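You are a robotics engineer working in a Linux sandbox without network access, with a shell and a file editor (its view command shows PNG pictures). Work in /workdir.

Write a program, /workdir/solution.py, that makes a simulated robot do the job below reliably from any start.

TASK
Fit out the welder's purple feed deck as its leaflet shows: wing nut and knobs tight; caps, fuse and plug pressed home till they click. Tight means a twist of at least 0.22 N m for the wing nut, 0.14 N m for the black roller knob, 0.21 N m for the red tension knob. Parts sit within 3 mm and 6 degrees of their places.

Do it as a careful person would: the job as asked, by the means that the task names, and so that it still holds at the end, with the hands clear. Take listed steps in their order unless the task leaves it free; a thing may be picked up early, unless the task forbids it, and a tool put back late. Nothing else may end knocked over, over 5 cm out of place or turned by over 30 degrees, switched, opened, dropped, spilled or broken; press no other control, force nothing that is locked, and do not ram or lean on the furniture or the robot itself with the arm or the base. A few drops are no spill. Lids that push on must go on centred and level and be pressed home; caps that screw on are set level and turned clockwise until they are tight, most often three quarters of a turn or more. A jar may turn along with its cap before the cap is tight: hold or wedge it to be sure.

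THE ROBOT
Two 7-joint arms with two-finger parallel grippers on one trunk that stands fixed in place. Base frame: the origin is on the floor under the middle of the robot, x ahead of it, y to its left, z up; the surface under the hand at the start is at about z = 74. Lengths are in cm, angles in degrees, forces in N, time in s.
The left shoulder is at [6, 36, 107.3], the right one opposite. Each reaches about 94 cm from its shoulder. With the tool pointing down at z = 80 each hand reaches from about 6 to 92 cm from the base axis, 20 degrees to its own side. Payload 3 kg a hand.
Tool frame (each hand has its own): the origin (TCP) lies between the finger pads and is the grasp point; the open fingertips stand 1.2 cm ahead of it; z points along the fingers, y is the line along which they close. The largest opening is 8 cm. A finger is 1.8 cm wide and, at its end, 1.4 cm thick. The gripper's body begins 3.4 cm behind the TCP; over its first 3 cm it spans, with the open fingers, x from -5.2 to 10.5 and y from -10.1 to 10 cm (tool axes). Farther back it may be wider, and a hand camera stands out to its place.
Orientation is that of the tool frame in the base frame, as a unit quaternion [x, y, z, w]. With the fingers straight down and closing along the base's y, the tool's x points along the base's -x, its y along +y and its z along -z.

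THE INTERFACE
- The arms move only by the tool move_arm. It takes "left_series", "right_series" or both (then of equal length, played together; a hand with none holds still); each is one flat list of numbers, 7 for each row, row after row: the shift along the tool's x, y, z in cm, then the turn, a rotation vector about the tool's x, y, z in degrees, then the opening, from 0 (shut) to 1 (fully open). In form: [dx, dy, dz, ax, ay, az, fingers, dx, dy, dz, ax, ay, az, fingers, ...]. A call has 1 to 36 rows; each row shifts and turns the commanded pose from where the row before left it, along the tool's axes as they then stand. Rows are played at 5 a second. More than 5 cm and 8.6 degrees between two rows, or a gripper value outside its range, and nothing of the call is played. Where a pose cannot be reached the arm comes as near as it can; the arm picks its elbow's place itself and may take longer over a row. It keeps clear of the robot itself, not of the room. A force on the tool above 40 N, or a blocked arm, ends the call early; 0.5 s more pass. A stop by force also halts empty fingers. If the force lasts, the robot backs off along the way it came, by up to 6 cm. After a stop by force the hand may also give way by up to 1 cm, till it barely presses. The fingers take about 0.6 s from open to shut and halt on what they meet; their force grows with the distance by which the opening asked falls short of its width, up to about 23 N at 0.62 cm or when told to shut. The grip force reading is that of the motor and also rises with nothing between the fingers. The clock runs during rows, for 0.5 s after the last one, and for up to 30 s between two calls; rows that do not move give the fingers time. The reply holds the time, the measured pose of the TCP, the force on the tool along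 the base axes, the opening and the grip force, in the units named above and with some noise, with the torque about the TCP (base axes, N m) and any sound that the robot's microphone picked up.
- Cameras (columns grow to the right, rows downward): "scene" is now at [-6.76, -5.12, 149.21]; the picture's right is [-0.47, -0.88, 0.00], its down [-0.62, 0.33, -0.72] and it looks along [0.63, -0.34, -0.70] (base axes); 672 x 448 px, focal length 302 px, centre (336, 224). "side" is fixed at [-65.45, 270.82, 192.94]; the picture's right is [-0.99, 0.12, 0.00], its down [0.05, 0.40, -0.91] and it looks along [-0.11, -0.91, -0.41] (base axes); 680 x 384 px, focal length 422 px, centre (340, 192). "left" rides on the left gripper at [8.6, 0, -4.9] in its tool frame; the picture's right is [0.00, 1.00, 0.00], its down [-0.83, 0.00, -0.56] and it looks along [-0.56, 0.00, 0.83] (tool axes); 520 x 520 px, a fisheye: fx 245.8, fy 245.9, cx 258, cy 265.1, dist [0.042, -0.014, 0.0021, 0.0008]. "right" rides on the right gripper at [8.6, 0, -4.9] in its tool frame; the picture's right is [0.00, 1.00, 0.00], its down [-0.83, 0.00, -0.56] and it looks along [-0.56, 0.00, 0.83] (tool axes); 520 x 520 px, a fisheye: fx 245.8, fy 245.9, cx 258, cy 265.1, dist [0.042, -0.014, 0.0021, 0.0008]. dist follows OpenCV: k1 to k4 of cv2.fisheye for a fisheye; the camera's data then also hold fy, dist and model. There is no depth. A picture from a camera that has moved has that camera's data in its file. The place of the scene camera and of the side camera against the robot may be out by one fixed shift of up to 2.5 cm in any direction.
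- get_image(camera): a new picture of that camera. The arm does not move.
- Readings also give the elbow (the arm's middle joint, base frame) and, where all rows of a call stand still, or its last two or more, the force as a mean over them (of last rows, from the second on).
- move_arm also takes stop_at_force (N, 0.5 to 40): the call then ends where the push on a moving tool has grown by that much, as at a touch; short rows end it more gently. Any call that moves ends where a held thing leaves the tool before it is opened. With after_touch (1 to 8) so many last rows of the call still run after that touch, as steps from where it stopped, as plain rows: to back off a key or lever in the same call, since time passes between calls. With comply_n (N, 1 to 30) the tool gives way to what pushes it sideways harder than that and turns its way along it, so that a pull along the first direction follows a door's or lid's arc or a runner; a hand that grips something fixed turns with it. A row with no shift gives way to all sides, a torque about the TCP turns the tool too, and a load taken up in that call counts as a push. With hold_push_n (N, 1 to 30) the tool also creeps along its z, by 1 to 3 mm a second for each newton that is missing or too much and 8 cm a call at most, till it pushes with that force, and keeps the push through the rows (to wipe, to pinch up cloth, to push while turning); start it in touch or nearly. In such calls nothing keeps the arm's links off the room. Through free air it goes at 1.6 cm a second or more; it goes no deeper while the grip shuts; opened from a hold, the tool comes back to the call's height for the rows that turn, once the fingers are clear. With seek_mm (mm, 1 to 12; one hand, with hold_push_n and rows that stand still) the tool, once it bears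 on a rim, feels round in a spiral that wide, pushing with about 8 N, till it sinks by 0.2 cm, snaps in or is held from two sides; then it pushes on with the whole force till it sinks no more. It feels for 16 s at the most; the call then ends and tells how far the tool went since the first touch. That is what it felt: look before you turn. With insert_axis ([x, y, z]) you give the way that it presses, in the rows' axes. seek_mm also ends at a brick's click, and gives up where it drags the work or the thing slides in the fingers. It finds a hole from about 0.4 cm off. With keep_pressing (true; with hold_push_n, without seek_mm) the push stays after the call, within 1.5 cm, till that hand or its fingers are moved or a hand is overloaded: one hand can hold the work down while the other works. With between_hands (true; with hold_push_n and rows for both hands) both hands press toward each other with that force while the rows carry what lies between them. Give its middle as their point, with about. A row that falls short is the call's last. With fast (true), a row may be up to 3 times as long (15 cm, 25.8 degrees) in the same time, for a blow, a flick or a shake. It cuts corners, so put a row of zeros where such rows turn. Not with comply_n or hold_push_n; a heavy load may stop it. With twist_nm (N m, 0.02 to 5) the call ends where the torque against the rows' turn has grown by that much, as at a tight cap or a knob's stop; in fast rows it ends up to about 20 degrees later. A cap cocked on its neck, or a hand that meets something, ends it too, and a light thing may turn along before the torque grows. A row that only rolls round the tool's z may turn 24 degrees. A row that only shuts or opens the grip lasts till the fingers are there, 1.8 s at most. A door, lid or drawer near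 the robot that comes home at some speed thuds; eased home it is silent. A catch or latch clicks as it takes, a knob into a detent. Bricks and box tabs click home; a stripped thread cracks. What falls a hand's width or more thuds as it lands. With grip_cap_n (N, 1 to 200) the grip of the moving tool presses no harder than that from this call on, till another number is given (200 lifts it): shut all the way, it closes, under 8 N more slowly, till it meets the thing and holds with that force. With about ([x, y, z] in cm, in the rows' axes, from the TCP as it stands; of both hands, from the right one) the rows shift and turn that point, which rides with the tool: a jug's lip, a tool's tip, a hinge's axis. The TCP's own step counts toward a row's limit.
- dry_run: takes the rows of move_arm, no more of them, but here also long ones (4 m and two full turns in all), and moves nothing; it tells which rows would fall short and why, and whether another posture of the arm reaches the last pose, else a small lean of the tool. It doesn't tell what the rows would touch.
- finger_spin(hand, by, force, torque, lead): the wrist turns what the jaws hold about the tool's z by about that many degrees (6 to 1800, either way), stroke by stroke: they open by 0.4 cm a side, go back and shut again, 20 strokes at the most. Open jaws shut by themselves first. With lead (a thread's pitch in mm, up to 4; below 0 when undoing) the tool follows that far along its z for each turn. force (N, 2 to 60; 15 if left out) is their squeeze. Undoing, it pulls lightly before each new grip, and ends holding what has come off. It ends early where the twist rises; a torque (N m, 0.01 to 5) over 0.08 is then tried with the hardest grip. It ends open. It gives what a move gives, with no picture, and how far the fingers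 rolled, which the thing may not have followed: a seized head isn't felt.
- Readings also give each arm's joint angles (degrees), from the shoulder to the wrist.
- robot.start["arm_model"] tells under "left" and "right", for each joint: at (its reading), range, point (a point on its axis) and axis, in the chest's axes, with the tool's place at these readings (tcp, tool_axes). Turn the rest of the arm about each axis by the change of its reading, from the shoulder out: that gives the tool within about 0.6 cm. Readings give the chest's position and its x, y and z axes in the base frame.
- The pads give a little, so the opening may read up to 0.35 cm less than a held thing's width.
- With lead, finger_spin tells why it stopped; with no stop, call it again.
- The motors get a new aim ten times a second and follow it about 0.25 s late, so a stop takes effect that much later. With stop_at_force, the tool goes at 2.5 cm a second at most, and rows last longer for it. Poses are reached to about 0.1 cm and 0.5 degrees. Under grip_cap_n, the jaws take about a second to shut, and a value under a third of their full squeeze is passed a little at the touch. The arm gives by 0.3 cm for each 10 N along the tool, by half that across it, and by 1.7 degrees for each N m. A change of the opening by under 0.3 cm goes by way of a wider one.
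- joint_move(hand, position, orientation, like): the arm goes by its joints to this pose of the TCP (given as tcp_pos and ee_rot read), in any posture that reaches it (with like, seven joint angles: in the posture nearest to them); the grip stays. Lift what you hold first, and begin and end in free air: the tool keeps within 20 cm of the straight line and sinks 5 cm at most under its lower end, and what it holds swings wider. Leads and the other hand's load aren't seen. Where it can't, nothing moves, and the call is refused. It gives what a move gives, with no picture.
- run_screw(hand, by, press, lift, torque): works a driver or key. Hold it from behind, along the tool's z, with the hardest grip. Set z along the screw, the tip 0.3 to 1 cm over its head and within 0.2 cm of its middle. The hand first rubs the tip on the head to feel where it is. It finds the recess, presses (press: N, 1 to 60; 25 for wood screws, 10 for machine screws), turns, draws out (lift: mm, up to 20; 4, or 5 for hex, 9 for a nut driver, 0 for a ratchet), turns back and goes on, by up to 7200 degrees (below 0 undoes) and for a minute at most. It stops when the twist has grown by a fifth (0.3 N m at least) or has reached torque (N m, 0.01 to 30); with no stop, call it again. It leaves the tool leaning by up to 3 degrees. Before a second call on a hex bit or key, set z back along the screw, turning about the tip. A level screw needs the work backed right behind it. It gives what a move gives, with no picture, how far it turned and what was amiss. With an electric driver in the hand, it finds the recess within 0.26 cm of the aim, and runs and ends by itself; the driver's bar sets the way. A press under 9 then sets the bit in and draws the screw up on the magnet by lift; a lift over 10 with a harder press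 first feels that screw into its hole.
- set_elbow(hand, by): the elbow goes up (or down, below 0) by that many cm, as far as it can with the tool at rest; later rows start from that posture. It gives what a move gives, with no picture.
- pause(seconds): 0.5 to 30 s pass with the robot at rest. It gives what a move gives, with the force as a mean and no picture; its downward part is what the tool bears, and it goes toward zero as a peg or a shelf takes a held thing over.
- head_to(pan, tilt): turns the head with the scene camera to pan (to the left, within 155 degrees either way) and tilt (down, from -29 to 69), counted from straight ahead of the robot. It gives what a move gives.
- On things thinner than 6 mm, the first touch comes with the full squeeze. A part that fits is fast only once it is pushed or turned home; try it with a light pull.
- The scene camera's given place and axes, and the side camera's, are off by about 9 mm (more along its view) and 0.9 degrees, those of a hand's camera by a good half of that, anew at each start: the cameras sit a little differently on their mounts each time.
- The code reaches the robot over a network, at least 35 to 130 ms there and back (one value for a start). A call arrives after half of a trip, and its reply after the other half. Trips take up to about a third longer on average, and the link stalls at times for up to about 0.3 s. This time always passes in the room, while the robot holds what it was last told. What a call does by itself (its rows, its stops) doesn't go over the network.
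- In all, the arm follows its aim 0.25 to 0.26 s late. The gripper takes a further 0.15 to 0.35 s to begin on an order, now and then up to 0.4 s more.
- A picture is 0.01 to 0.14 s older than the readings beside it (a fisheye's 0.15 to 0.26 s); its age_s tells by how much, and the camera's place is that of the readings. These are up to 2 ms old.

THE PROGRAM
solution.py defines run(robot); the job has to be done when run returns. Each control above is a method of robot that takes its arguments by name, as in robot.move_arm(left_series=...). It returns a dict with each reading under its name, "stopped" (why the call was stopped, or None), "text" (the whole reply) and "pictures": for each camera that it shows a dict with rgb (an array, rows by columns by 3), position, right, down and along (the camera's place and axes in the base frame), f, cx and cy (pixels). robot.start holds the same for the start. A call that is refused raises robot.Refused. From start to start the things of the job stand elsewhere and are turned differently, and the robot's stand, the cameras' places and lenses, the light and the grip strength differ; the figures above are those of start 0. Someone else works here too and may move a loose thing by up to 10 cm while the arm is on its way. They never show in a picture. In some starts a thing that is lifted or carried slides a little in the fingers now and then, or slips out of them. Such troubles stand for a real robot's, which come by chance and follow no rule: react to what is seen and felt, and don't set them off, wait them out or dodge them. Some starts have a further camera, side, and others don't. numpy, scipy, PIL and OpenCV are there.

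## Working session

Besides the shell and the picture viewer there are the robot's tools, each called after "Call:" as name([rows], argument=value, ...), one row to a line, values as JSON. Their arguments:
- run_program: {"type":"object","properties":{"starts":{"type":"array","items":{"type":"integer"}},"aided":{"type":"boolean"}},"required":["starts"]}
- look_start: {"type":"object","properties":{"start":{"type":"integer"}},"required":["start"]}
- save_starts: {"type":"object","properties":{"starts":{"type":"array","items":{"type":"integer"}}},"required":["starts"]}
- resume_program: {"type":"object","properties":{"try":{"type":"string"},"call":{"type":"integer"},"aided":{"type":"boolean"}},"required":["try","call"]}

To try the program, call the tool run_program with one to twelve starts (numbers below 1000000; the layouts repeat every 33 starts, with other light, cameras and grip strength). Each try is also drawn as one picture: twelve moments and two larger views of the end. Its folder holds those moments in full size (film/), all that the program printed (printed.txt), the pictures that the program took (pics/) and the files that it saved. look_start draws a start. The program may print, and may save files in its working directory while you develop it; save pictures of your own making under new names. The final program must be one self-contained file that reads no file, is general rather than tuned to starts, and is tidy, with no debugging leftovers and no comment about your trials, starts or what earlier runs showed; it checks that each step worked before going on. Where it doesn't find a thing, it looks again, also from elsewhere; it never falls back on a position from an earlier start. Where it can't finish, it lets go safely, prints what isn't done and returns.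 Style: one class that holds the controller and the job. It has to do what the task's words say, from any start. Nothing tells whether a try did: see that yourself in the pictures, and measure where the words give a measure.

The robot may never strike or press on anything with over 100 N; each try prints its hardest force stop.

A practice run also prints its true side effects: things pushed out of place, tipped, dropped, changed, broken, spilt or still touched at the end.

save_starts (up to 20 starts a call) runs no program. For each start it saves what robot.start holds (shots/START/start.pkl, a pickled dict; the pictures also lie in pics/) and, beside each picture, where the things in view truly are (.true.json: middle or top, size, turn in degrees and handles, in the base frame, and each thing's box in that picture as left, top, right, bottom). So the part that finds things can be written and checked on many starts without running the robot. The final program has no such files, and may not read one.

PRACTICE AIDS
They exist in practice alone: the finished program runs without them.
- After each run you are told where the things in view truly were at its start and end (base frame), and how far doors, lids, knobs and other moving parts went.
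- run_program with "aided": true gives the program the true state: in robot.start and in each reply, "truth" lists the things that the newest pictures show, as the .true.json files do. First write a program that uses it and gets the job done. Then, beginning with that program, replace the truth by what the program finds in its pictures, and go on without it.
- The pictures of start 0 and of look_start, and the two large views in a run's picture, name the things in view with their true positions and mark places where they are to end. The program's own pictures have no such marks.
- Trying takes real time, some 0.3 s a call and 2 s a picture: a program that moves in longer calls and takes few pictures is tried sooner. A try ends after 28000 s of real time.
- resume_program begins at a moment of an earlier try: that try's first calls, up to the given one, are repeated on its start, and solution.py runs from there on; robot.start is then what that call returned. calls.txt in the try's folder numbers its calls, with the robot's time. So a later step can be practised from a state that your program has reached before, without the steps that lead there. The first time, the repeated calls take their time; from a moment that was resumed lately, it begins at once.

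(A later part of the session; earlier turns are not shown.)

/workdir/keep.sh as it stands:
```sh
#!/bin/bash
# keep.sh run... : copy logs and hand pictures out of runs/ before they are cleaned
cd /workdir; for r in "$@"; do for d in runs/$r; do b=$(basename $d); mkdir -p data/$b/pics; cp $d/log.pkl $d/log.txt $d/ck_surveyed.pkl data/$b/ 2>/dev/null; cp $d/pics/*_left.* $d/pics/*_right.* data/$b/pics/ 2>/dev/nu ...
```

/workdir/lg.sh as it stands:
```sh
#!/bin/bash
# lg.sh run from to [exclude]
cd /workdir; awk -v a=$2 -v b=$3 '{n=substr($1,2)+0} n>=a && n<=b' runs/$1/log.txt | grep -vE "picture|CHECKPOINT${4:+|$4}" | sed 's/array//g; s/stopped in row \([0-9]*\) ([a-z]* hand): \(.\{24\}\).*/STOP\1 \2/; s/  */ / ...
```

Call:
run_program(starts=[26,27,28,30,31,32,0,1], aided=true)

```text
start 26: the program ran to its end; ended at 1776 s after 1034 calls; force stops 0; side effects: none; picture: runs/031_start26/film.png
truly, at the start (base frame, cm): brake washer middle [52.8, 8.2, 75.5], turned -87.0 degrees; blue wire spool middle [59.3, 4.5, 79.5], turned -90.0 degrees; spool washer middle [53.2, 1.0, 75.5], turned -90.0 degrees; spool collar middle [75.0, 2.2, 74.7], turned -65.0 degrees; drive roller middle [38.5, -20.2, 74.6], turned -9.0 degrees; inlet guide middle [61.2, -55.0, 75.6], turned 65.0 degrees; outlet guide middle [72.1, -38.0, 75.6], turned -6.0 degrees; pressure arm middle [56.6, -43.3, 75.3], turned -51.0 degrees; idler bearing middle [46.7, -22.8, 74.4], turned -137.0 degrees; wing nut middle [74.5, -16.9, 75.2], turned -175.0 degrees; black roller knob middle [88.7, -45.9, 74.9], turned -170.0 degrees; yellow bearing cap middle [93.7, -44.1, 74.6], turned 163.0 degrees; green pivot cap middle [77.1, -45.8, 74.6], turned -85.0 degrees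; red tension knob middle [36.2, -32.3, 75.3], turned -69.0 degrees; orange fuse middle [68.5, -51.1, 75.3], turned 49.0 degrees; polarity plug middle [45.3, -35.1, 75.8], turned -88.0 degrees
truly, at the end (base frame, cm): blue wire spool middle [60.2, -12.8, 82.4], turned 3.0 degrees; spool washer middle [60.2, -12.8, 84.8], turned -136.0 degrees; spool collar middle [60.2, -12.8, 85.7], turned -51.0 degrees; drive roller middle [58.5, -28.5, 80.6], turned 0.0 degrees; inlet guide middle [60.0, -24.6, 79.6], turned -90.0 degrees; outlet guide middle [60.0, -32.4, 79.6], turned 90.0 degrees; pressure arm middle [62.0, -28.5, 80.5], turned -90.0 degrees; idler bearing middle [61.3, -28.5, 80.6], turned -137.0 degrees; wing nut middle [60.2, -12.8, 87.6], turned -17.0 degrees; black roller knob middle [58.5, -28.5, 82.1], turned -112.0 degrees; green pivot cap middle [62.5, -23.5, 81.0], turned -99.0 degrees; red tension knob middle [36.2, -32.3, 75.3], turned -69.0 degrees; orange fuse middle [68.5, -51.1, 75.3], turned 49.0 degrees; polarity plug middle [47.0, -34.0, 74.7], turned 44.0 degrees; stop pin middle [52.7, 31.0, 76.9], turned -90.0 degrees; stop pin middle [52.7, 25.8, 76.9], turned -90.0 degrees
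Trying again: test drop.
Trying again: test drop.
Trying again: test drop.
Trying again: the drive roller slipped out of the fingers.
Trying again: test drop.
Trying again: test drop.
Trying again: no hand gets round the yellow cap.
Trying again: no hand gets round the yellow cap.
Trying again: no hand gets round the yellow cap.
Trying again: no hand gets round the yellow cap.
Trying again: no hand gets round the yellow cap.
FAILED yellow cap the troubles do not end
Trying again: the right hand finds no way to the red knob.
Trying again: the right hand finds no way to the red knob.
Trying again: the right hand finds no way to the red knob.
Trying again: the right hand finds no way to the red knob.
Trying again: the right hand finds no way to the red knob.
FAILED red knob the troubles do not end
FAILED fuse the fuse is not to be found
Trying again: test drop.
Trying again: no hand gets round the plug.
Trying again: no hand gets round the plug.
Trying again: no hand gets round the plug.
Trying again: no hand gets round the plug.
FAILED plug the troubles do not end

start 27: the program ran to its end; ended at 2662 s after 1638 calls; force stops 0; side effects: none; picture: runs/031_start27/film.png
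truly, at the start (base frame, cm): brake washer middle [53.2, 8.5, 75.5], turned -90.0 degrees; blue wire spool middle [59.3, 4.5, 79.5], turned -90.0 degrees; spool washer middle [53.0, 1.9, 75.5], turned -84.0 degrees; spool collar middle [71.3, -2.4, 74.7], turned -122.0 degrees; drive roller middle [73.6, -18.0, 74.6], turned 3.0 degrees; inlet guide middle [44.3, -21.3, 75.6], turned -104.0 degrees; outlet guide middle [41.6, -49.4, 75.6], turned 35.0 degrees; pressure arm middle [58.1, -44.4, 75.3], turned -72.0 degrees; idler bearing middle [73.4, -28.5, 74.4], turned -171.0 degrees; wing nut middle [68.2, 9.1, 75.2], turned -88.0 degrees; black roller knob middle [92.2, -47.5, 74.9], turned -57.0 degrees; yellow bearing cap middle [42.0, -34.4, 74.6], turned 123.0 degrees; green pivot cap middle [64.7, -52.2, 74.6], turned 20.0 degrees; red tension knob middle [73.1, -39.5, 75.3], turned -174.0 degrees; orange fuse middle [36.4, -32.4, 75.3], turned -25.0 degrees; polarity plug middle [84.3, -53.5, 75.8], turned -30.0 degrees
truly, at the end (base frame, cm): blue wire spool middle [60.2, -12.7, 82.4], turned -12.0 degrees; spool washer middle [60.2, -12.7, 84.8], turned -9.0 degrees; spool collar middle [60.2, -12.8, 85.7], turned -107.0 degrees; drive roller middle [58.5, -28.4, 80.6], turned -2.0 degrees; inlet guide middle [60.0, -24.5, 79.6], turned -90.0 degrees; outlet guide middle [59.9, -32.3, 79.6], turned 90.0 degrees; pressure arm middle [61.9, -28.4, 80.5], turned -90.0 degrees; idler bearing middle [61.3, -28.4, 80.6], turned -171.0 degrees; wing nut middle [60.2, -12.8, 87.6], turned 174.0 degrees; black roller knob middle [58.5, -28.5, 82.1], turned 32.0 degrees; yellow bearing cap middle [40.9, -20.9, 74.7], turned 44.0 degrees; green pivot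 cap middle [62.5, -23.5, 80.9], turned -68.0 degrees; red tension knob middle [62.5, -33.5, 81.5], turned -76.0 degrees; orange fuse middle [40.7, -29.9, 75.3], turned -135.0 degrees; polarity plug middle [86.4, -53.5, 74.7], turned -61.0 degrees; stop pin middle [52.7, 31.0, 76.9], turned -90.0 degrees
Trying again: test drop.
Trying again: test drop.
Trying again: test drop.
Trying again: test drop.
Trying again: test drop.
Trying again: test drop.
Trying again: test drop.
Trying again: test drop.
Trying again: the pressure arm is not where it was.
Trying again: test drop.
Trying again: test drop.
FAILED yellow cap the yellow cap is not to be found
Trying again: test drop.
Trying again: test drop.
Trying again: the right hand finds no way to the place of the fuse.
Trying again: the right arm was stopped on its way (stopped in row 4 (right hand): the arm was blocked (forearm on something outside); the commanded pose is now the measured one).
Trying again: the right arm was stopped on its way (stopped (right hand): the arm was blocked (forearm on something outside); the commanded pose is now the measured one).
Trying again: the right arm was stopped on its way (stopped (right hand): the arm was blocked (forearm on something outside); the commanded pose is now the measured one).
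FAILED fuse the troubles do not end
Trying again: test drop.
FAILED plug the plug is not to be found

start 28: the program ran to its end; ended at 1659 s after 1100 calls; force stops 0; side effects: none; picture: runs/031_start28/film.png
truly, at the start (base frame, cm): brake washer middle [58.2, 13.5, 75.5], turned -90.0 degrees; blue wire spool middle [64.3, 9.5, 79.5], turned -90.0 degrees; spool washer middle [57.9, 7.7, 75.5], turned -84.0 degrees; spool collar middle [50.9, 4.0, 74.7], turned -27.0 degrees; drive roller middle [77.4, -26.7, 74.6], turned 98.0 degrees; inlet guide middle [51.6, -38.0, 75.6], turned 162.0 degrees; outlet guide middle [51.4, -33.0, 75.6], turned 99.0 degrees; pressure arm middle [66.3, -45.7, 75.3], turned -100.0 degrees; idler bearing middle [51.9, -28.0, 74.4], turned 42.0 degrees; wing nut middle [81.6, -8.8, 75.2], turned -42.0 degrees; black roller knob middle [60.0, -34.9, 74.9], turned -119.0 degrees; yellow bearing cap middle [80.5, -19.0, 74.6], turned -19.0 degrees; green pivot cap middle [79.2, -49.3, 74.6], turned -100.0 degrees; red tension knob middle [79.3, -34.2, 75.3], turned -72.0 degrees; orange fuse middle [54.9, -45.0, 75.3], turned -167.0 degrees; polarity plug middle [79.1, -41.7, 75.8], turned -164.0 degrees
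truly, at the end (base frame, cm): blue wire spool middle [65.2, -7.7, 82.4], turned -13.0 degrees; spool washer middle [65.2, -7.7, 84.8], turned -9.0 degrees; spool collar middle [65.2, -7.8, 85.7], turned -11.0 degrees; drive roller middle [63.5, -23.4, 80.6], turned 91.0 degrees; inlet guide middle [65.0, -19.5, 79.6], turned 90.0 degrees; outlet guide middle [56.6, -33.5, 74.6], turned 81.0 degrees; pressure arm middle [67.0, -23.5, 80.5], turned -90.0 degrees; idler bearing middle [66.3, -23.5, 80.6], turned 29.0 degrees; wing nut middle [65.2, -7.8, 87.6], turned 160.0 degrees; black roller knob middle [63.5, -23.5, 82.1], turned -74.0 degrees; green pivot cap middle [67.5, -18.4, 81.0], turned -136.0 degrees; red tension knob middle [67.5, -28.5, 81.5], turned 27.0 degrees; orange fuse middle [58.3, -19.8, 79.3], turned -91.0 degrees; polarity plug middle [58.3, -26.3, 80.0], turned -90.0 degrees; stop pin middle [57.7, 36.0, 76.9], turned -90.0 degrees; stop pin middle [57.7, 30.8, 76.9], turned -90.0 degrees
Trying again: test drop.
Trying again: test drop.
Trying again: test drop.
Trying again: test drop.
Trying again: test drop.
Trying again: test drop.
Trying again: no hand gets round the outlet guide.
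Trying again: no hand gets round the outlet guide.
Trying again: no hand gets round the outlet guide.
FAILED outlet guide the troubles do not end
Trying again: test drop.
Trying again: test drop.
Trying again: test drop.

start 30: the program ran to its end; ended at 2283 s after 1450 calls; force stops 0; side effects: none; picture: runs/031_start30/film.png
truly, at the start (base frame, cm): brake washer middle [58.2, 3.5, 75.5], turned -90.0 degrees; blue wire spool middle [64.3, -0.5, 79.5], turned -90.0 degrees; spool washer middle [58.2, -4.0, 75.5], turned -90.0 degrees; spool collar middle [69.6, -4.1, 74.7], turned -170.0 degrees; drive roller middle [46.2, -19.9, 74.6], turned -154.0 degrees; inlet guide middle [68.8, -61.1, 75.6], turned 11.0 degrees; outlet guide middle [75.5, -61.2, 75.6], turned -171.0 degrees; pressure arm middle [75.1, -51.0, 75.3], turned -82.0 degrees; idler bearing middle [55.9, -44.8, 74.4], turned -30.0 degrees; wing nut middle [84.3, -3.4, 75.2], turned 20.0 degrees; black roller knob middle [80.1, -30.8, 74.9], turned 61.0 degrees; yellow bearing cap middle [65.5, -55.9, 74.6], turned 24.0 degrees; green pivot cap middle [52.0, -49.1, 74.6], turned -165.0 degrees; red tension knob middle [41.5, -32.1, 75.3], turned 125.0 degrees; orange fuse middle [78.7, -15.3, 75.3], turned 65.0 degrees; polarity plug middle [47.7, -40.2, 75.8], turned 160.0 degrees
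truly, at the end (base frame, cm): blue wire spool middle [65.2, -17.8, 82.4], turned -80.0 degrees; spool washer middle [70.7, -14.2, 78.2], turned -62.0 degrees; spool collar middle [65.2, -17.9, 85.3], turned -55.0 degrees; drive roller middle [63.4, -33.5, 80.6], turned 178.0 degrees; inlet guide middle [64.9, -29.6, 79.6], turned 90.0 degrees; outlet guide middle [64.9, -37.4, 79.6], turned 90.0 degrees; pressure arm middle [66.9, -33.6, 80.5], turned -90.0 degrees; wing nut middle [87.0, -7.3, 74.8], turned 15.0 degrees; black roller knob middle [63.4, -33.5, 82.1], turned 166.0 degrees; green pivot cap middle [67.5, -28.5, 80.9], turned 180.0 degrees; red tension knob middle [67.4, -38.5, 81.5], turned -59.0 degrees; orange fuse middle [58.2, -29.8, 79.3], turned 89.0 degrees; polarity plug middle [58.2, -36.4, 80.0], turned -90.0 degrees; stop pin middle [57.7, 26.0, 76.9], turned -90.0 degrees; stop pin middle [57.7, 20.8, 76.9], turned -90.0 degrees; stop pin middle [62.9, 26.0, 76.9], turned -90.0 degrees
Trying again: the spool slipped out of the fingers.
Trying again: the collar is not on its seat.
Trying again: the right arm was stopped on its way (stopped in row 3 (right hand): the held thing left the tool; the commanded pose is now the measured one).
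Trying again: test drop.
Trying again: no hand gets round the wing nut.
Trying again: no hand gets round the wing nut.
Trying again: no hand gets round the wing nut.
Trying again: no hand gets round the wing nut.
FAILED wing nut the troubles do not end
Trying again: test drop.
Trying again: test drop.
Trying again: the outlet guide slipped out of the fingers.
Trying again: the pressure arm slipped out of the fingers.
Trying again: test drop.
Trying again: test drop.
Trying again: test drop.

start 31: the program ran to its end; ended at 2810 s after 1883 calls; force stops 1, the hardest at 45 N; side effects: none; picture: runs/031_start31/film.png
truly, at the start (base frame, cm): brake washer middle [58.2, 8.5, 75.5], turned -90.0 degrees; blue wire spool middle [64.3, 4.5, 79.5], turned -90.0 degrees; spool washer middle [58.2, 1.0, 75.5], turned -90.0 degrees; spool collar middle [50.9, -22.4, 74.7], turned 66.0 degrees; drive roller middle [72.0, -40.9, 74.6], turned -157.0 degrees; inlet guide middle [42.6, -25.1, 75.6], turned -161.0 degrees; outlet guide middle [81.0, -48.3, 75.6], turned 176.0 degrees; pressure arm middle [58.8, -46.7, 75.3], turned 145.0 degrees; idler bearing middle [48.9, -58.3, 74.4], turned 12.0 degrees; wing nut middle [44.6, -14.7, 75.2], turned -91.0 degrees; black roller knob middle [78.1, -40.9, 74.9], turned 124.0 degrees; yellow bearing cap middle [50.7, -17.9, 74.6], turned -88.0 degrees; green pivot cap middle [77.6, -52.8, 74.6], turned 173.0 degrees; red tension knob middle [48.4, -49.9, 75.3], turned 121.0 degrees; orange fuse middle [66.5, -56.1, 75.3], turned -40.0 degrees; polarity plug middle [43.2, -42.4, 75.8], turned -39.0 degrees
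truly, at the end (base frame, cm): blue wire spool middle [65.2, -12.7, 82.4], turned 4.0 degrees; spool washer middle [65.2, -12.8, 84.8], turned -135.0 degrees; spool collar middle [65.2, -12.8, 85.7], turned 122.0 degrees; drive roller middle [63.5, -28.4, 80.6], turned -90.0 degrees; inlet guide middle [65.0, -24.6, 79.6], turned 90.0 degrees; outlet guide middle [65.0, -32.3, 79.6], turned -90.0 degrees; pressure arm middle [40.0, -6.3, 75.3], turned 97.0 degrees; idler bearing middle [48.9, -58.3, 74.4], turned 12.0 degrees; wing nut middle [54.3, -13.7, 74.8], turned -72.0 degrees; black roller knob middle [68.7, -30.1, 80.1], turned -173.0 degrees; yellow bearing cap middle [50.7, -17.9, 74.6], turned -88.0 degrees; green pivot cap middle [77.6, -52.8, 74.6], turned 173.0 degrees; red tension knob middle [48.4, -49.9, 75.3], turned 121.0 degrees; orange fuse middle [46.6, -30.0, 75.3], turned -3.0 degrees; polarity plug middle [58.3, -31.4, 80.0], turned 90.0 degrees; stop pin middle [57.7, 31.0, 76.9], turned -90.0 degrees
Trying again: test drop.
Trying again: test drop.
Trying again: test drop.
Trying again: test drop.
FAILED wing nut the wing nut is not to be found
Trying again: test drop.
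Trying again: test drop.
FAILED black knob the black knob is not to be found
Trying again: test drop.
Trying again: test drop.
Trying again: test drop.
Trying again: the pressure arm does not go onto its place.
Trying again: the pressure arm does not go onto its place.
Trying again: the pressure arm does not go onto its place.
Trying again: the pressure arm does not go onto its place.
FAILED pressure arm the troubles do not end
FAILED fuse the fuse is not to be found

start 32: the program ran to its end; ended at 2792 s after 1649 calls; force stops 0; side effects: none; picture: runs/031_start32/film.png
truly, at the start (base frame, cm): brake washer middle [53.2, -1.5, 75.5], turned -90.0 degrees; blue wire spool middle [59.3, -5.5, 79.5], turned -90.0 degrees; spool washer middle [53.0, -9.2, 75.5], turned -97.0 degrees; spool collar middle [74.2, -18.0, 74.7], turned 114.0 degrees; drive roller middle [46.2, -19.1, 74.6], turned 116.0 degrees; inlet guide middle [52.2, -54.9, 75.6], turned 106.0 degrees; outlet guide middle [55.3, -60.4, 75.6], turned -2.0 degrees; pressure arm middle [73.6, -32.4, 75.3], turned 92.0 degrees; idler bearing middle [45.1, -32.1, 74.4], turned 101.0 degrees; wing nut middle [67.4, 1.7, 75.2], turned -151.0 degrees; black roller knob middle [71.8, -52.9, 74.9], turned 44.0 degrees; yellow bearing cap middle [65.1, -62.9, 74.6], turned 143.0 degrees; green pivot cap middle [85.5, -57.9, 74.6], turned -93.0 degrees; red tension knob middle [58.1, -55.5, 75.3], turned 129.0 degrees; orange fuse middle [40.1, -42.4, 75.3], turned 58.0 degrees; polarity plug middle [63.6, -54.7, 75.8], turned 64.0 degrees
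truly, at the end (base frame, cm): blue wire spool middle [60.2, -22.8, 82.4], turned 0.0 degrees; spool washer middle [60.2, -22.8, 84.8], turned -148.0 degrees; spool collar middle [60.2, -22.8, 85.7], turned 144.0 degrees; drive roller middle [58.5, -38.5, 80.6], turned 90.0 degrees; inlet guide middle [31.7, -34.0, 75.6], turned -90.0 degrees; outlet guide middle [60.0, -42.4, 79.6], turned 90.0 degrees; pressure arm middle [61.9, -38.5, 80.5], turned -90.0 degrees; wing nut middle [60.2, -22.8, 87.6], turned 164.0 degrees; black roller knob middle [58.5, -38.5, 82.1], turned -124.0 degrees; green pivot cap middle [62.5, -33.5, 80.9], turned -86.0 degrees; red tension knob middle [62.5, -43.5, 81.5], turned -150.0 degrees; orange fuse middle [40.7, -46.0, 75.3], turned -45.0 degrees; polarity plug middle [53.3, -41.4, 80.0], turned 90.0 degrees; stop pin middle [52.7, 21.0, 76.9], turned -90.0 degrees; feed deck middle [59.7, -31.0, 80.6], turned -90.0 degrees; stop pin middle [57.9, 21.0, 76.9], turned -90.0 degrees
Trying again: test drop.
Trying again: test drop.
Trying again: test drop.
Trying again: test drop.
Trying again: test drop.
Trying again: the inlet guide is not where it was.
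Trying again: the right arm was stopped on its way (it fell short).
FAILED inlet guide the troubles do not end
Trying again: the outlet guide slipped out of the fingers.
Trying again: the outlet guide has to be taken in another way.
Trying again: test drop.
Trying again: test drop.
Trying again: test drop.
Trying again: no hand gets round the yellow cap.
FAILED yellow cap the yellow cap is not to be found
Trying again: test drop.
FAILED fuse the fuse is not to be found
Trying again: test drop.

start 0: the program ran to its end; ended at 2110 s after 1322 calls; force stops 1, the hardest at 40 N; side effects: none; picture: runs/031_start0/film.png
truly, at the start (base frame, cm): brake washer middle [58.2, -1.5, 75.5], turned -90.0 degrees; blue wire spool middle [64.3, -5.5, 79.5], turned -90.0 degrees; spool washer middle [58.2, -9.0, 75.5], turned -90.0 degrees; spool collar middle [77.0, -16.7, 74.7], turned -9.0 degrees; drive roller middle [41.4, -62.4, 74.6], turned 101.0 degrees; inlet guide middle [48.0, -25.6, 75.6], turned 41.0 degrees; outlet guide middle [48.2, -55.0, 75.6], turned -150.0 degrees; pressure arm middle [68.2, -55.5, 75.3], turned -91.0 degrees; idler bearing middle [77.5, -47.8, 74.4], turned -38.0 degrees; wing nut middle [70.9, -8.1, 75.2], turned 57.0 degrees; black roller knob middle [50.9, -49.0, 74.9], turned -81.0 degrees; yellow bearing cap middle [63.1, -49.9, 74.6], turned -176.0 degrees; green pivot cap middle [74.6, -54.5, 74.6], turned -170.0 degrees; red tension knob middle [52.9, -62.6, 75.3], turned -44.0 degrees; orange fuse middle [77.8, -65.2, 75.3], turned -35.0 degrees; polarity plug middle [91.5, -54.1, 75.8], turned 25.0 degrees
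truly, at the end (base frame, cm): brake washer middle [65.2, -22.8, 80.0], turned 89.0 degrees; blue wire spool middle [60.5, -12.0, 79.8], turned -87.0 degrees; spool washer middle [55.5, -8.7, 74.7], turned -96.0 degrees; spool collar middle [77.0, -16.7, 74.7], turned -9.0 degrees; drive roller middle [63.5, -38.5, 80.6], turned 179.0 degrees; inlet guide middle [64.9, -34.6, 79.6], turned -91.0 degrees; outlet guide middle [64.9, -42.4, 79.6], turned -90.0 degrees; pressure arm middle [66.9, -38.5, 80.5], turned -90.0 degrees; wing nut middle [70.9, -8.1, 75.2], turned 57.0 degrees; black roller knob middle [63.4, -38.5, 82.1], turned -32.0 degrees; green pivot cap middle [67.5, -33.5, 80.9], turned -74.0 degrees; red tension knob middle [67.4, -43.5, 81.5], turned 123.0 degrees; orange fuse middle [45.6, -39.9, 75.3], turned -45.0 degrees; polarity plug middle [58.2, -41.4, 80.0], turned 90.0 degrees; stop pin middle [57.7, 21.0, 76.9], turned -90.0 degrees
Trying again: test drop.
Trying again: test drop.
FAILED spool the spool is not to be found
Trying again: test drop.
Trying again: test drop.
Trying again: test drop.
Trying again: test drop.
Trying again: test drop.
Trying again: the right hand finds no way to the place of the fuse.
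FAILED fuse the fuse is not to be found

start 1: the program ran to its end; ended at 2549 s after 1541 calls; force stops 0; side effects: none; picture: runs/031_start1/film.png
truly, at the start (base frame, cm): brake washer middle [58.2, 13.5, 75.5], turned -90.0 degrees; blue wire spool middle [64.3, 9.5, 79.5], turned -90.0 degrees; spool washer middle [58.2, 6.0, 75.5], turned -90.0 degrees; spool collar middle [50.6, -5.9, 74.7], turned -174.0 degrees; drive roller middle [47.5, -43.2, 74.6], turned -128.0 degrees; inlet guide middle [79.1, -35.4, 75.6], turned -81.0 degrees; outlet guide middle [61.8, -40.6, 75.6], turned -32.0 degrees; pressure arm middle [71.4, -39.7, 75.3], turned -90.0 degrees; idler bearing middle [64.3, -46.7, 74.4], turned -35.0 degrees; wing nut middle [42.8, 5.9, 75.2], turned 95.0 degrees; black roller knob middle [91.5, -38.5, 74.9], turned -127.0 degrees; yellow bearing cap middle [78.0, -28.3, 74.6], turned 47.0 degrees; green pivot cap middle [47.2, -24.1, 74.6], turned -40.0 degrees; red tension knob middle [54.3, -44.0, 75.3], turned 14.0 degrees; orange fuse middle [65.6, -51.3, 75.3], turned 4.0 degrees; polarity plug middle [77.2, -48.4, 75.8], turned 117.0 degrees
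truly, at the end (base frame, cm): brake washer middle [60.5, 10.7, 76.1], turned -62.0 degrees; blue wire spool middle [64.3, 9.5, 79.5], turned -90.0 degrees; spool washer middle [58.2, 6.0, 75.5], turned -90.0 degrees; spool collar middle [50.6, -5.9, 74.7], turned -174.0 degrees; drive roller middle [63.5, -23.5, 80.6], turned -89.0 degrees; inlet guide middle [65.0, -19.6, 79.6], turned -90.0 degrees; outlet guide middle [65.0, -27.4, 79.6], turned 90.0 degrees; pressure arm middle [66.9, -23.5, 80.5], turned -91.0 degrees; idler bearing middle [66.2, -23.5, 80.6], turned 25.0 degrees; wing nut middle [42.8, 5.9, 75.2], turned 95.0 degrees; black roller knob middle [63.4, -23.5, 82.1], turned -54.0 degrees; yellow bearing cap middle [66.2, -23.5, 81.7], turned 62.0 degrees; green pivot cap middle [67.5, -18.5, 80.9], turned 178.0 degrees; red tension knob middle [67.4, -28.5, 81.5], turned 151.0 degrees; orange fuse middle [58.3, -19.8, 79.3], turned 89.0 degrees; polarity plug middle [58.2, -26.4, 80.0], turned -90.0 degrees
Trying again: test drop.
FAILED brake washer the brake washer is not to be found
Trying again: test drop.
Trying again: test drop.
Trying again: the pressure arm is not where it was.
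Trying again: test drop.
Trying again: the right arm was stopped on its way (stopped in row 13 (right hand): the arm was blocked (forearm on something outside); the commanded pose is now the measured one).
Trying again: the green cap cannot be brought upright.
Trying again: test drop.
Trying again: test drop.
Trying again: test drop.
Trying again: the plug does not click home.
Trying again: the left hand finds no way to press the plug.
```

```bash
cd /workdir && ./keep.sh '031*'; cat > lg2.sh <<'EOF'
#!/bin/bash
# lg2.sh run pattern : compact grep of a log
cd /workdir; grep -E "$2" runs/$1/log.txt | sed 's/array//g; s/np.float64//g; s/stopped in row \([0-9]*\) ([a-z]* hand): \(.\{24\}\).*/STOP\1 \2/; s/  */ /g; s/\[ /[/g; s/ \]/]/g; s/ None *$//; s/[()]//g; s/ F \[.*T \[[^]]*\]//' | cut -c1-${W:-170}
EOF
chmod +x lg2.sh; for r in 26 27 28 30; do echo == $r; grep -E "TESTDROP| DROP|SEARCH" runs/031_start$r/log.txt | python3 -c "
import sys,re
pend=None
for l in sys.stdin:
    l=re.sub(r'array|np.float64|[()]','',l); l=re.sub(r' +',' ',l).replace('[ ','[').replace(' ]',']')
    if 'DROP' in l: pend=re.sub(r' yaw.*','',l).strip()
    elif pend: print(pend,'=>',l.split('] ',2)[2].strip()); pend=None
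"; done
```

```text
== 26
[85] 171.6 TESTDROP brake washer plain | at [-6.89 29.34 5.7] => 19 0.84 0, [-0.02, -0.03, 0.], 0 [-6.77, 29.3 , 1.31], -91.0, 0
[177] 337.0 TESTDROP spool washer plain | at [-6.67 21.68 5.21] => 19 0.80 0, [0.01, -0.01, 0.01], 0 [-6.36, 22.1 , 1.31], -90.0, 0
[229] 416.4 TESTDROP collar plain | at [15.39 23.31 4.32] => 19 0.81 0, [-0.06, 0.01, 0.02], 0 [15.44, 23.21, 0.01], -66.0, 0
[378] 662.3 DROP | at [-17.85 -0.82 13.01] => 19 0.85 0, [-0.07, -0.06, 0.01], 0 [-21.05, 4.18, 0.01], 2.0, 0
[570] 983.7 TESTDROP inlet guide way | at [0.96 -18.98 8.23] => 19 0.81 0, [-0.03, -0.01, -0.05], 0 [0.57, -18.9 , 0.01], -12.0, 0
[721] 1185.3 TESTDROP green cap plain | at [17.35 -24.64 4.38] => 19 0.62 0, [0.04, 0.01, -0.04], 0 [17.37, -24.59, 0.01], -84.0, 0
[958] 1617.7 TESTDROP plug way | at [-9.02 -11.67 10.68] => 19 0.55 90, [-0.95, 0.91, 0.03], 90 [-12.73, -13.01, 0.01], 44.0, 90
== 27
[88] 173.8 TESTDROP brake washer way | at [0.13 10.41 16.14] => 19 0.84 0, [0. , 0.02, -0.01], 180 [-0.91, 12.04, 3.99], -65.0, 180
[138] 255.8 TESTDROP spool plain | at [-0.52 25.44 12.21] => 19 0.83 90, [0.05, 0.01, -0.05], 90 [-0.51, 25.64, -0.11], -90.0, 90
[219] 391.2 TESTDROP spool washer plain | at [-6.65 22.9 5.13] => 19 0.71 0, [0.03, -0.02, 0.01], 0 [-6.61, 22.94, 1.29], -84.0, 0
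[304] 513.6 TESTDROP wing nut plain | at [8.63 29.97 4.77] => 19 0.80 0, [-0. , -0.03, 0.02], 0 [8.64, 30.01, -0.01], -88.0, 0
[434] 727.5 TESTDROP drive roller way | at [3.15 -4.37 12.22] => 19 0.74 0, [0.04, -0.01, 0.], 180 [4.28, -9.99, 5.19], 22.0, 180
[603] 1000.0 TESTDROP inlet guide tilt | at [-15.73 -0.78 7.14] => 19 0.72 90, [0. , -0.01, -0.05], 90 [-20.41, 1.45, -0.01], -101.0, 90
[800] 1306.2 TESTDROP outlet guide plain | at [-17.83 -28.15 6.15] => 19 0.62 0, [0.02, -0.05, -0.05], 0 [-18.17, -28.33, -0.01], 35.0, 0
[862] 1395.2 TESTDROP pressure arm plain | at [-2.31 -23.62 5.24] => 19 0.86 0, [0.02, 0.01, -0.03], 0 [-1.67, -23.38, -0.01], -72.0, 0
[954] 1531.8 TESTDROP green cap way | at [4. -19.5 6.71] => 19 0.62 0, [0.03, -0.09, -0.04], 0 [4.03, -19.57, -0.01], 38.0, 0
[1023] 1626.3 TESTDROP yellow cap tilt | at [-17.52 -13.25 5.61] => 19 0.84 180, [0.03, -0.01, -0.04], 180 [-16.27, -18.5 , -0.01], -149.0, 180
[1279] 2062.5 TESTDROP red knob plain | at [13.57 -18.47 5.53] => 19 0.87 0, [0.03, -0.06, 0.], 0 [13.53, -18.46, -0.01], -174.0, 0
[1395] 2249.7 TESTDROP fuse plain | at [-23.23 -11.41 5.61] => 19 0.83 90, [-0.02, 0.01, 0.], 90 [-19.98, -12.71, -0.01], -130.0, 90
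[1491] 2381.6 TESTDROP plug tilt | at [24.27 -31.97 6.4] => 19 0.68 90, [-0.03, -0.03, 0.04], 90 [26.75, -32.54, -0.01], -61.0, 90
== 28
[120] 214.6 TESTDROP spool plain | at [-0.46 25.46 12.32] => 19 0.82 90, [-0.05, -0. , -0.05], 90 [-0.63, 25.33, -0.4], -90.0, 90
[234] 373.5 TESTDROP collar plain | at [-13.93 19.89 4.37] => 19 0.96 0, [0.01, -0.08, 0.02], 0 [-13.93, 19.83, 0.], -27.0, 0
[416] 633.6 TESTDROP drive roller tilt | at [12.7 -10.61 4.38] => 19 0.87 0, [-0.05, 0.01, 0.01], 0 [12.68, -10.56, 0.], 98.0, 0
[572] 855.9 TESTDROP inlet guide plain | at [-12.82 -22.14 6.12] => 19 0.85 0, [0.01, -0.01, -0.05], 0 [-13.22, -21.97, 0.], 161.0, 0
[619] 933.4 TESTDROP outlet guide way | at [-5.69 -13.93 10.18] => 19 0.78 90, [0.02, 0.02, -0.05], 90 [-8.12, -17.57, 0.], 81.0, 90
[653] 994.9 TESTDROP idler bearing plain | at [-12.68 -11.97 4.36] => 19 0.75 90, [-0.01, 0.01, -0.05], 90 [-8.12, -17.57, 0.], 81.0, 90
[783] 1209.8 TESTDROP green cap way | at [11.99 -26.76 7.55] => 19 0.63 0, [-0.04, -0.09, -0.04], 0 [12.18, -27.26, 0.], -76.0, 0
[856] 1313.7 TESTDROP yellow cap way | at [13.33 -3.86 5.63] => 19 0.71 0, [0.02, 0. , -0.04], 0 [13.48, -3.86, 0.], -16.0, 0
[916] 1389.2 TESTDROP red knob way | at [12.65 -17.16 6.3] => 19 0.81 0, [0.02, -0.05, 0.], 0 [12.68, -17.16, 0.], -55.0, 0
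== 30
[112] 213.3 DROP | at [-0.32 25.2 12.28] => 19 0.78 90, [0.03, 0.01, -0.05], 90 [0.09, 19.2 , 0.21], -90.0, 90
[386] 596.9 TESTDROP wing nut tilt | at [19.13 22.59 6.13] => 19 0.69 116, [0.01, 0.02, 0.07], 117 [22.29, 18.69, -0.79], 15.0, 117
[481] 807.5 TESTDROP drive roller way | at [-13.65 2.3 5.97] => 19 0.85 0, [0.04, 0.02, 0.01], 0 [-13.62, 2.31, 0.01], -162.0, 0
[643] 1042.1 TESTDROP inlet guide tilt | at [3.94 -34.59 7.3] => 19 0.70 90, [0.03, 0.06, -0.05], 90 [-4.54, -34.9 , 0.01], -153.0, 90
[900] 1494.0 DROP | at [-14.96 12.57 21.06] => 19 0.69 0, [0.07, 0.06, -0.05], 0 [-15.71, 12.91, 0.01], -88.0, 0
[961] 1578.1 DROP | at [9.71 -25.21 5.41] => 19 0.67 0, [-0. , 0.05, -0.02], 0 [9.77, -25.21, 0.01], -81.0, 0
[1053] 1705.8 TESTDROP green cap plain | at [-12.76 -23.16 4.36] => 19 0.65 0, [0.03, 0.07, -0.04], 0 [-12.73, -23.09, 0.01], -165.0, 0
[1113] 1790.1 TESTDROP yellow cap plain | at [0.79 -29.78 4.45] => 19 0.75 0, [-0.01, -0.04, -0.04], 0 [0.76, -29.8 , 0.01], 24.0, 0
[1162] 1866.2 TESTDROP red knob way | at [-2.09 -11.23 11.92] => 19 0.87 0, [-0.04, 0.04, 0.01], 0 [-2.13, -11.2 , 5.21], -125.0, 0
```

```bash
cd /workdir && for r in 31 32 0 1; do echo == $r; grep -E "TESTDROP| DROP|SEARCH" runs/031_start$r/log.txt | python3 -c "
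import sys,re
pend=None
for l in sys.stdin:
    l=re.sub(r'array|np.float64|[()]','',l); l=re.sub(r' +',' ',l).replace('[ ','[').replace(' ]',']')
    if 'DROP' in l: pend=re.sub(r' yaw.*','',l).strip()
    elif pend: print(pend,'=>',l.split('] ',2)[2].strip()); pend=None
"; done
```

```text
== 31
[85] 172.9 TESTDROP brake washer tilt | at [-6.95 29.41 5.71] => 19 0.86 0, [-0.04, -0.02, 0.], 0 [-6.53, 29.49, 1.29], -90.0, 0
[175] 338.7 TESTDROP spool washer plain | at [-6.86 21.67 5.07] => 19 0.77 0, [-0.05, -0.03, 0.01], 0 [-6.63, 22.09, 1.29], -90.0, 0
[227] 412.4 TESTDROP collar tilt | at [-13.66 -1.48 5.33] => 19 0.86 0, [0.01, 0.01, 0.02], 180 [-18.11, -1.22, -0.01], 107.0, 180
[287] 499.3 TESTDROP wing nut way | at [-9.27 7.37 11.1] => 19 0.66 116, [-0.06, -0. , 0.07], 117 [-10.42, 7.28, -0.81], -72.0, 117
[547] 965.8 TESTDROP drive roller way | at [5.87 -17.72 7.14] => 19 0.91 0, [-0.02, 0.01, 0.01], 0 [5.8 , -17.7 , -0.01], -161.0, 0
[595] 1030.6 TESTDROP black knob way | at [1.62 -9.96 9.55] => 19 0.36 90, [1.44, -5.57, -0.38], 0 [1.59, -9.91, 5.19], -152.0, 0
[857] 1451.2 TESTDROP inlet guide way | at [-5.99 -3.9 10.88] => 19 0.85 0, [-0.02, 0.03, -0.06], 0 [-6.21, -3.21, 5.39], 121.0, 0
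[901] 1508.7 TESTDROP outlet guide plain | at [16.73 -27.28 6.12] => 19 0.71 0, [0.05, 0.02, -0.05], 0 [16.31, -27.3 , -0.01], 176.0, 0
[948] 1586.1 TESTDROP pressure arm tilt | at [-5.49 -25.13 6.39] => 19 0.74 0, [0.05, -0.02, -0.02], 0 [-6.5 , -24.31, -0.01], 141.0, 0
== 32
[208] 362.4 TESTDROP wing nut way | at [7.99 32.21 5.46] => 19 0.78 0, [0.05, 0.01, 0.02], 0 [7.8 , 32.68, -0.01], -151.0, 0
[393] 666.0 TESTDROP black knob way | at [8.3 -18. 6.33] => 19 0.89 0, [0.01, -0.03, -0.], 0 [8.23, -18.02, -0.01], 73.0, 0
[506] 857.8 TESTDROP inlet guide tilt | at [-7.67 -23.39 7.1] => 19 0.78 90, [-0.05, 0.01, -0.05], 90 [-2.98, -26.81, -0.01], 53.0, 90
[557] 960.7 TESTDROP outlet guide tilt | at [-4.37 -29.31 7.19] => 19 0.79 90, [0.04, -0.03, -0.05], 90 [-4.38, -24.71, -0.01], 33.0, 90
[639] 1121.3 DROP | at [-2.04 -27.74 18.09] => 19 0.65 74, [-0.01, 0.03, -0.01], 72 [-4.09, -29.61, -0.71], -90.0, 72
[748] 1322.5 TESTDROP pressure arm plain | at [14.53 -1.5 5.24] => 19 0.92 0, [-0.01, -0.03, -0.02], 0 [13.85, -1.53, -0.01], 92.0, 0
[802] 1408.4 TESTDROP idler bearing tilt | at [-14.66 -1.15 5.3] => 19 0.97 0, [-0.09, 0.01, -0.], 0 [-13.55, -0.5 , -0.01], 102.0, 0
[891] 1534.3 TESTDROP yellow cap tilt | at [5.48 -31.86 5.56] => 19 0.72 90, [0.01, 0.06, -0.], 90 [5.21, -36.52, -0.11], -55.0, 90
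[1212] 2087.4 TESTDROP fuse tilt | at [-19.61 -11.32 6.56] => 19 0.68 90, [-0.09, 0.01, 0.], 90 [-21.17, -13.89, -0.01], -40.0, 90
[1584] 2702.7 TESTDROP plug way | at [-3.26 -14.22 10.9] => 19 0.82 90, [-0.08, -0.03, 0.03], 90 [-2.47, -18.01, -0.01], 14.0, 90
== 0
[78] 157.3 TESTDROP brake washer tilt | at [-7.01 29.38 5.8] => 19 0.91 0, [0.03, -0.07, 0.], 0 [-6.51, 29.48, 1.31], -90.0, 0
[128] 255.7 TESTDROP spool way | at [-0.24 22.75 12.84] => 19 0.40 90, [-0.52, 0.05, 0.25], 79 [-4.11, 19.08, -0.49], -86.0, 79
[296] 531.5 TESTDROP black knob way | at [-8.98 -13.94 9.04] => 19 0.71 0, [-0.02, 0. , -0.], 0 [-12.92, -12.32, 0.01], -137.0, 0
[422] 728.2 TESTDROP inlet guide plain | at [-16.5 5.68 6.33] => 19 0.84 0, [0.06, 0.04, -0.05], 0 [-16.82, 5.39, 0.01], 42.0, 0
[494] 838.2 TESTDROP pressure arm plain | at [2.83 -24.54 5.29] => 19 0.82 0, [0.05, 0.04, -0.02], 0 [3.58, -24.52, 0.01], -91.0, 0
[573] 932.7 TESTDROP green cap way | at [7.31 -16.35 8.29] => 19 0.64 0, [0.07, 0.06, -0.04], 0 [7.38, -16.32, 0.01], -164.0, 0
[860] 1351.9 TESTDROP fuse way | at [-3.61 -8.12 13.21] => 19 0.80 90, [0.02, 0.02, 0.01], 90 [-6.52, -6.12, 5.41], 74.0, 90
== 1
[93] 181.9 TESTDROP brake washer way | at [-5.76 26.04 13.17] => 19 0.39 0, [-0.36, -0.07, 1.3], 135 [-4.15, 26.68, 0.01], -62.0, 135
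[293] 494.0 TESTDROP black knob plain | at [26.68 -22.78 5.06] => 19 0.89 0, [0.09, 0.03, -0.], 0 [26.81, -22.65, 0.01], -128.0, 0
[435] 733.6 TESTDROP inlet guide way | at [6.39 -10.84 10.26] => 19 0.46 90, [6.16, 6.85, 4.95], 0 [6.32, -10.33, 4.01], -86.0, 0
[634] 1028.2 TESTDROP green cap tilt | at [-17.56 -8.07 5.61] => 19 0.78 180, [0.1 , -0.02, -0.04], 180 [-9.37, -4.52, 0.01], -77.0, 180
[1201] 2005.3 TESTDROP yellow cap tilt | at [13.3 -12.29 4.46] => 19 0.73 0, [0.07, 0.01, -0.04], 0 [13.42, -12.34, 0.01], 47.0, 0
[1258] 2079.4 TESTDROP red knob way | at [-1.88 -18.14 8.76] => 19 0.79 0, [0.07, 0.02, 0.], 0 [-1.88, -18.02, 0.01], 100.0, 0
[1419] 2335.2 TESTDROP plug way | at [7.77 -26.79 7.19] => 19 0.70 90, [0.07, 0.05, 0.04], 90 [11.91, -26.84, 0.01], 148.0, 90
```

```bash
cd /workdir && ./lg.sh 031_start30 100 390 "twist|stroke|over|FOUND" | head -70; cat runs/031_start30/replies.txt | sed -n '175,235p' | grep -E "heard|stopped" | cut -c1-250
```

```text
[103] 201.9 refit spool [1.81 25.48 5.56] moved 0.03 yaw 0.15 share 0.79 miss (([-0.01, 0.03, -0.05]), 90)
[108] 209.8 shut [0. 0. -0.03] | at [-0.4 25.42 9.23] yaw -90.00 F [-0.19 -0.35 -0.03] T [-0.01 -0.05 -0.03] w 4.39 21.60
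[110] 210.6 hold spool moved [-0. 0.03 0.05] [0. -0. -0.] share 0.74 true-held (([-0.01, 0.07, -0.05]), 90)
[112] 213.3 DROP | at [-0.32 25.2 12.28] yaw -88.38 F [1. -0.7 -0.9] T [0.01 0.04 0.] w 0.01 16.20 STOP2 the held thing left the 
[113] 215.1 TROUBLE the spool slipped out of the fingers
[122] 229.2 SEARCH spool [-0.46 25.07 1.61] 19 0.78 (90, (([0.03, 0.01, -0.05]), 90)) (([0.09, 19.2 , 0.21]), -90.0, 90)
[133] 252.7 SEARCH spool [0.05 19.19 5.56] 13 0.73 (90, (([0.02, 0.05, -0.05]), 90)) (([0.09, 19.2 , 0.21]), -90.0, 90)
[133] 252.7 TAKE spool right lean 0 yaw -89.98 opening 5.60 turns False
[138] 266.0 refit spool [2.26 19.13 5.56] moved 0.03 yaw 179.84 share 0.62 miss (([0.03, 0.06, -0.05]), 90)
[142] 273.1 shut [-0.02 -0. -0.05] | at [0.05 19.14 9.18] yaw -90.16 F [-0.07 -0.18 -0.01] T [0.04 0.01 0.02] w 4.40 22.00
[144] 273.9 hold spool moved [-0. 0.02 0.05] [0. -0. -0.] share 0.69 true-held (([0.04, 0.1 , -0.02]), 90)
[146] 283.1 seating 3.90 0.04
[148] 283.9 hold spool moved [0.01 -0.05 0.03] [-0.16 -0. -0.42] share 0.60 true-held (([-0.03, -0.08, -0.04]), 0)
[148] 283.9 deck seen off [0.04 -0.05] -0.04 0.75
[158] 296.7 down False height 4.07 of 5.95 | at [0.51 11.89 12.42] yaw 0.00 F [0. 0.6 -5.1] T [0.18 -0.02 -0.01] w 4.40 21.50
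[177] 319.0 DONE spool 0.01 0.53 (([-0.01, -0. , 0.01]), 0)
[177] 319.0 TAKE spool washer right lean 0 yaw -59.96 opening 4.80 turns False
[181] 329.3 refit spool washer [-6.52 22.02 1.31] moved 0.01 yaw 0.04 share 0.78 miss (([0.02, -0.02, 0.01]), 0)
[186] 337.2 shut [0.02 -0. -0.02] | at [-6.74 22.43 2.18] yaw -60.00 F [0.07 0.07 0.19] T [0.01 0.01 -0.01] w 3.53 21.80
[188] 337.9 hold spool washer moved [-0.03 -0.02 -0.04] [0. -0. 0.] share 0.49 true-held (([-0.01, -0.02, 0.02]), 0)
[190] 344.3 seating 0.50 15.04
[192] 345.1 hold spool washer moved [0. 0. 0.] [-0.01 0.3 -0.] share 0.62 true-held (([-0. , 0.02, -0.01]), 0)
[192] 345.1 deck seen off [0.01 -0.] 0.08 0.83
[202] 355.4 down False height 0.38 of 1.55 | at [-0.04 8.1 11.86] yaw 15.06 F [0.1 0.1 1.2] T [0.04 -0.01 0.] w 3.53 22.20
[206] 359.7 DONE spool washer -0.03 0.74 (([-0.01, -0. , 0.02]), 0)
[206] 359.7 TAKE collar right lean 0 yaw 15.04 opening 3.60 turns False
[210] 365.9 refit collar [4.96 21.89 0.01] moved 0.06 yaw 0.04 share 0.90 miss (([-0.07, 0. , 0.02]), 0)
[214] 373.0 shut [0.01 -0. -0.09] | at [5.46 22.02 1.26] yaw 15.06 F [-0.07 0.15 0.19] T [-0.03 -0.02 0.] w 2.36 21.60
[216] 373.7 hold collar moved [-0.02 -0.01 -0.01] [0. -0. -0.] share 0.61 true-held (([-0.08, 0.01, 0.03]), 0)
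[218] 378.6 seating 0.10 15.04
[220] 379.4 hold collar moved [0. -0. 0.01] [0.01 0.16 -0.] share 0.54 true-held (([-0.02, 0.02, 0.]), 0)
[220] 379.4 deck seen off [0.01 -0.01] 0.08 0.86
[230] 389.7 down False height 0.00 of 1.15 | at [1.09 8.35 12.26] yaw 15.17 F [-0.4 -0.1 1.1] T [-0.01 0.01 -0.01] w 2.36 21.80
[234] 393.8 DOUBT collar 0.20 0.09
[240] 398.9 DONE collar -0.02 0.02 (([-13.51, 0.9 , -10.97]), 180)
[240] 398.9 TROUBLE the collar is not on its seat
[249] 408.5 POST collar -0.03 0.02 (([-13.01, 9.11, 0.01]), -69.0, 180)
[255] 417.1 SEARCH collar [0.49 8.2 11.6] 19 0.60 (90, (([-5.19, 18.48, -5.89]), 180)) (([-13.01, 9.11, 0.01]), -69.0, 180)
[264] 429.0 SEARCH collar [-7.83 -9.38 6.6] 13 0.40 (90, (([-5.48, 21.36, -5.89]), 180)) (([-13.01, 9.11, 0.01]), -69.0, 180)
[273] 440.6 SEARCH collar [-7.53 -12.26 6.6] 13 0.35 (90, (([-5.51, 19.91, -5.89]), 180)) (([-13.01, 9.11, 0.01]), -69.0, 180)
[277] 445.2 TROUBLE the right arm was stopped on its way (STOP3 the held thing left the 
[287] 455.9 POST collar -0.05 0.02 (([-13.01, 9.11, 0.01]), -69.0, 180)
[293] 464.3 SEARCH collar [0.49 8.2 11.6] 19 0.61 (90, (([-5.21, 18.5 , -5.89]), 180)) (([-13.01, 9.11, 0.01]), -69.0, 180)
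[302] 476.9 SEARCH collar [-7.81 -9.4 6.6] 13 0.38 (90, (([-8.84, 21.73, -4.49]), 180)) (([-13.01, 9.11, 0.01]), -69.0, 180)
[311] 488.3 SEARCH collar [-4.18 -12.63 5.2] 13 0.40 (90, (([-7.49, 14.45, -5.89]), 180)) (([-13.01, 9.11, 0.01]), -69.0, 180)
[317] 497.1 SEARCH collar [-0.01 10. 11.6] 19 0.72 (0, (([-0.04, 0.04, 0.02]), 180)) (([-13.01, 9.11, 0.01]), -69.0, 180)
[331] 525.2 SEARCH collar [-12.98 9.06 0.69] 13 0.84 (0, (([-0.02, 0.01, 0.02]), 180)) (([-13.01, 9.11, 0.01]), -69.0, 180)
[331] 525.2 TAKE collar right lean 0 yaw 0.04 opening 3.60 turns False
[336] 537.1 refit collar [-12.96 9.08 0.01] moved 0.04 yaw 0.04 share 0.88 miss (([-0.06, 0.02, 0.02]), 180)
[343] 546.5 shut [-0.06 0. 0.01] | at [-13. 9.08 1.37] yaw 0.00 F [0.09 0.19 -0.22] T [0. -0.02 -0.02] w 2.33 22.10
[345] 547.2 hold collar moved [-0.02 -0.03 -0.02] [-0. -0. 0.] share 0.59 true-held (([-0.06, 0.03, 0.01]), 180)
[347] 551.9 seating 0.00 15.04
[349] 552.7 hold collar moved [0.01 -0. 0.] [0.01 0.42 -0.] share 0.54 true-held (([-0.07, 0.01, 0.05]), 179)
[349] 552.7 deck seen off [0.01 0.01] 0.08 0.88
[359] 564.4 down True height -0.37 of 1.15 | at [0.54 8.22 11.99] yaw 15.17 F [-0.3 -0.4 0.] T [0.04 0.02 0.01] w 2.33 22.40 STOP16 the force on the tool ch
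[363] 568.5 DOUBT collar -0.00 0.24
[369] 573.5 DONE collar -0.04 0.54 (([-0.01, -0. , -0.37]), 180)
[369] 573.5 TAKE wing nut right lean 30 yaw 19.79 opening 2.26 turns False
[374] 581.1 refit wing nut [19.64 22.64 0.01] moved 0.08 yaw 19.76 share 0.67 miss (([-0.05, -0.05, 0.02]), 0)
[379] 588.8 shut [0.03 -0. 0.03] | at [19.18 22.47 2.11] yaw 19.67 F [0.04 0.17 -0.02] T [0.04 0.04 -0.02] w 1.57 22.20
[381] 589.5 hold wing nut moved [-0.01 -0.04 -0.04] [-0. 0. -0.] share 0.55 true-held (([-0.04, -0.05, 0.03]), 0)
[386] 596.9 TESTDROP wing nut tilt | at [19.13 22.59 6.13] yaw 23.98 F [0.09 -0.08 0.15] T [0.03 0. 0.02] w 2.57 0.00
[386] 596.9 TROUBLE test drop
```

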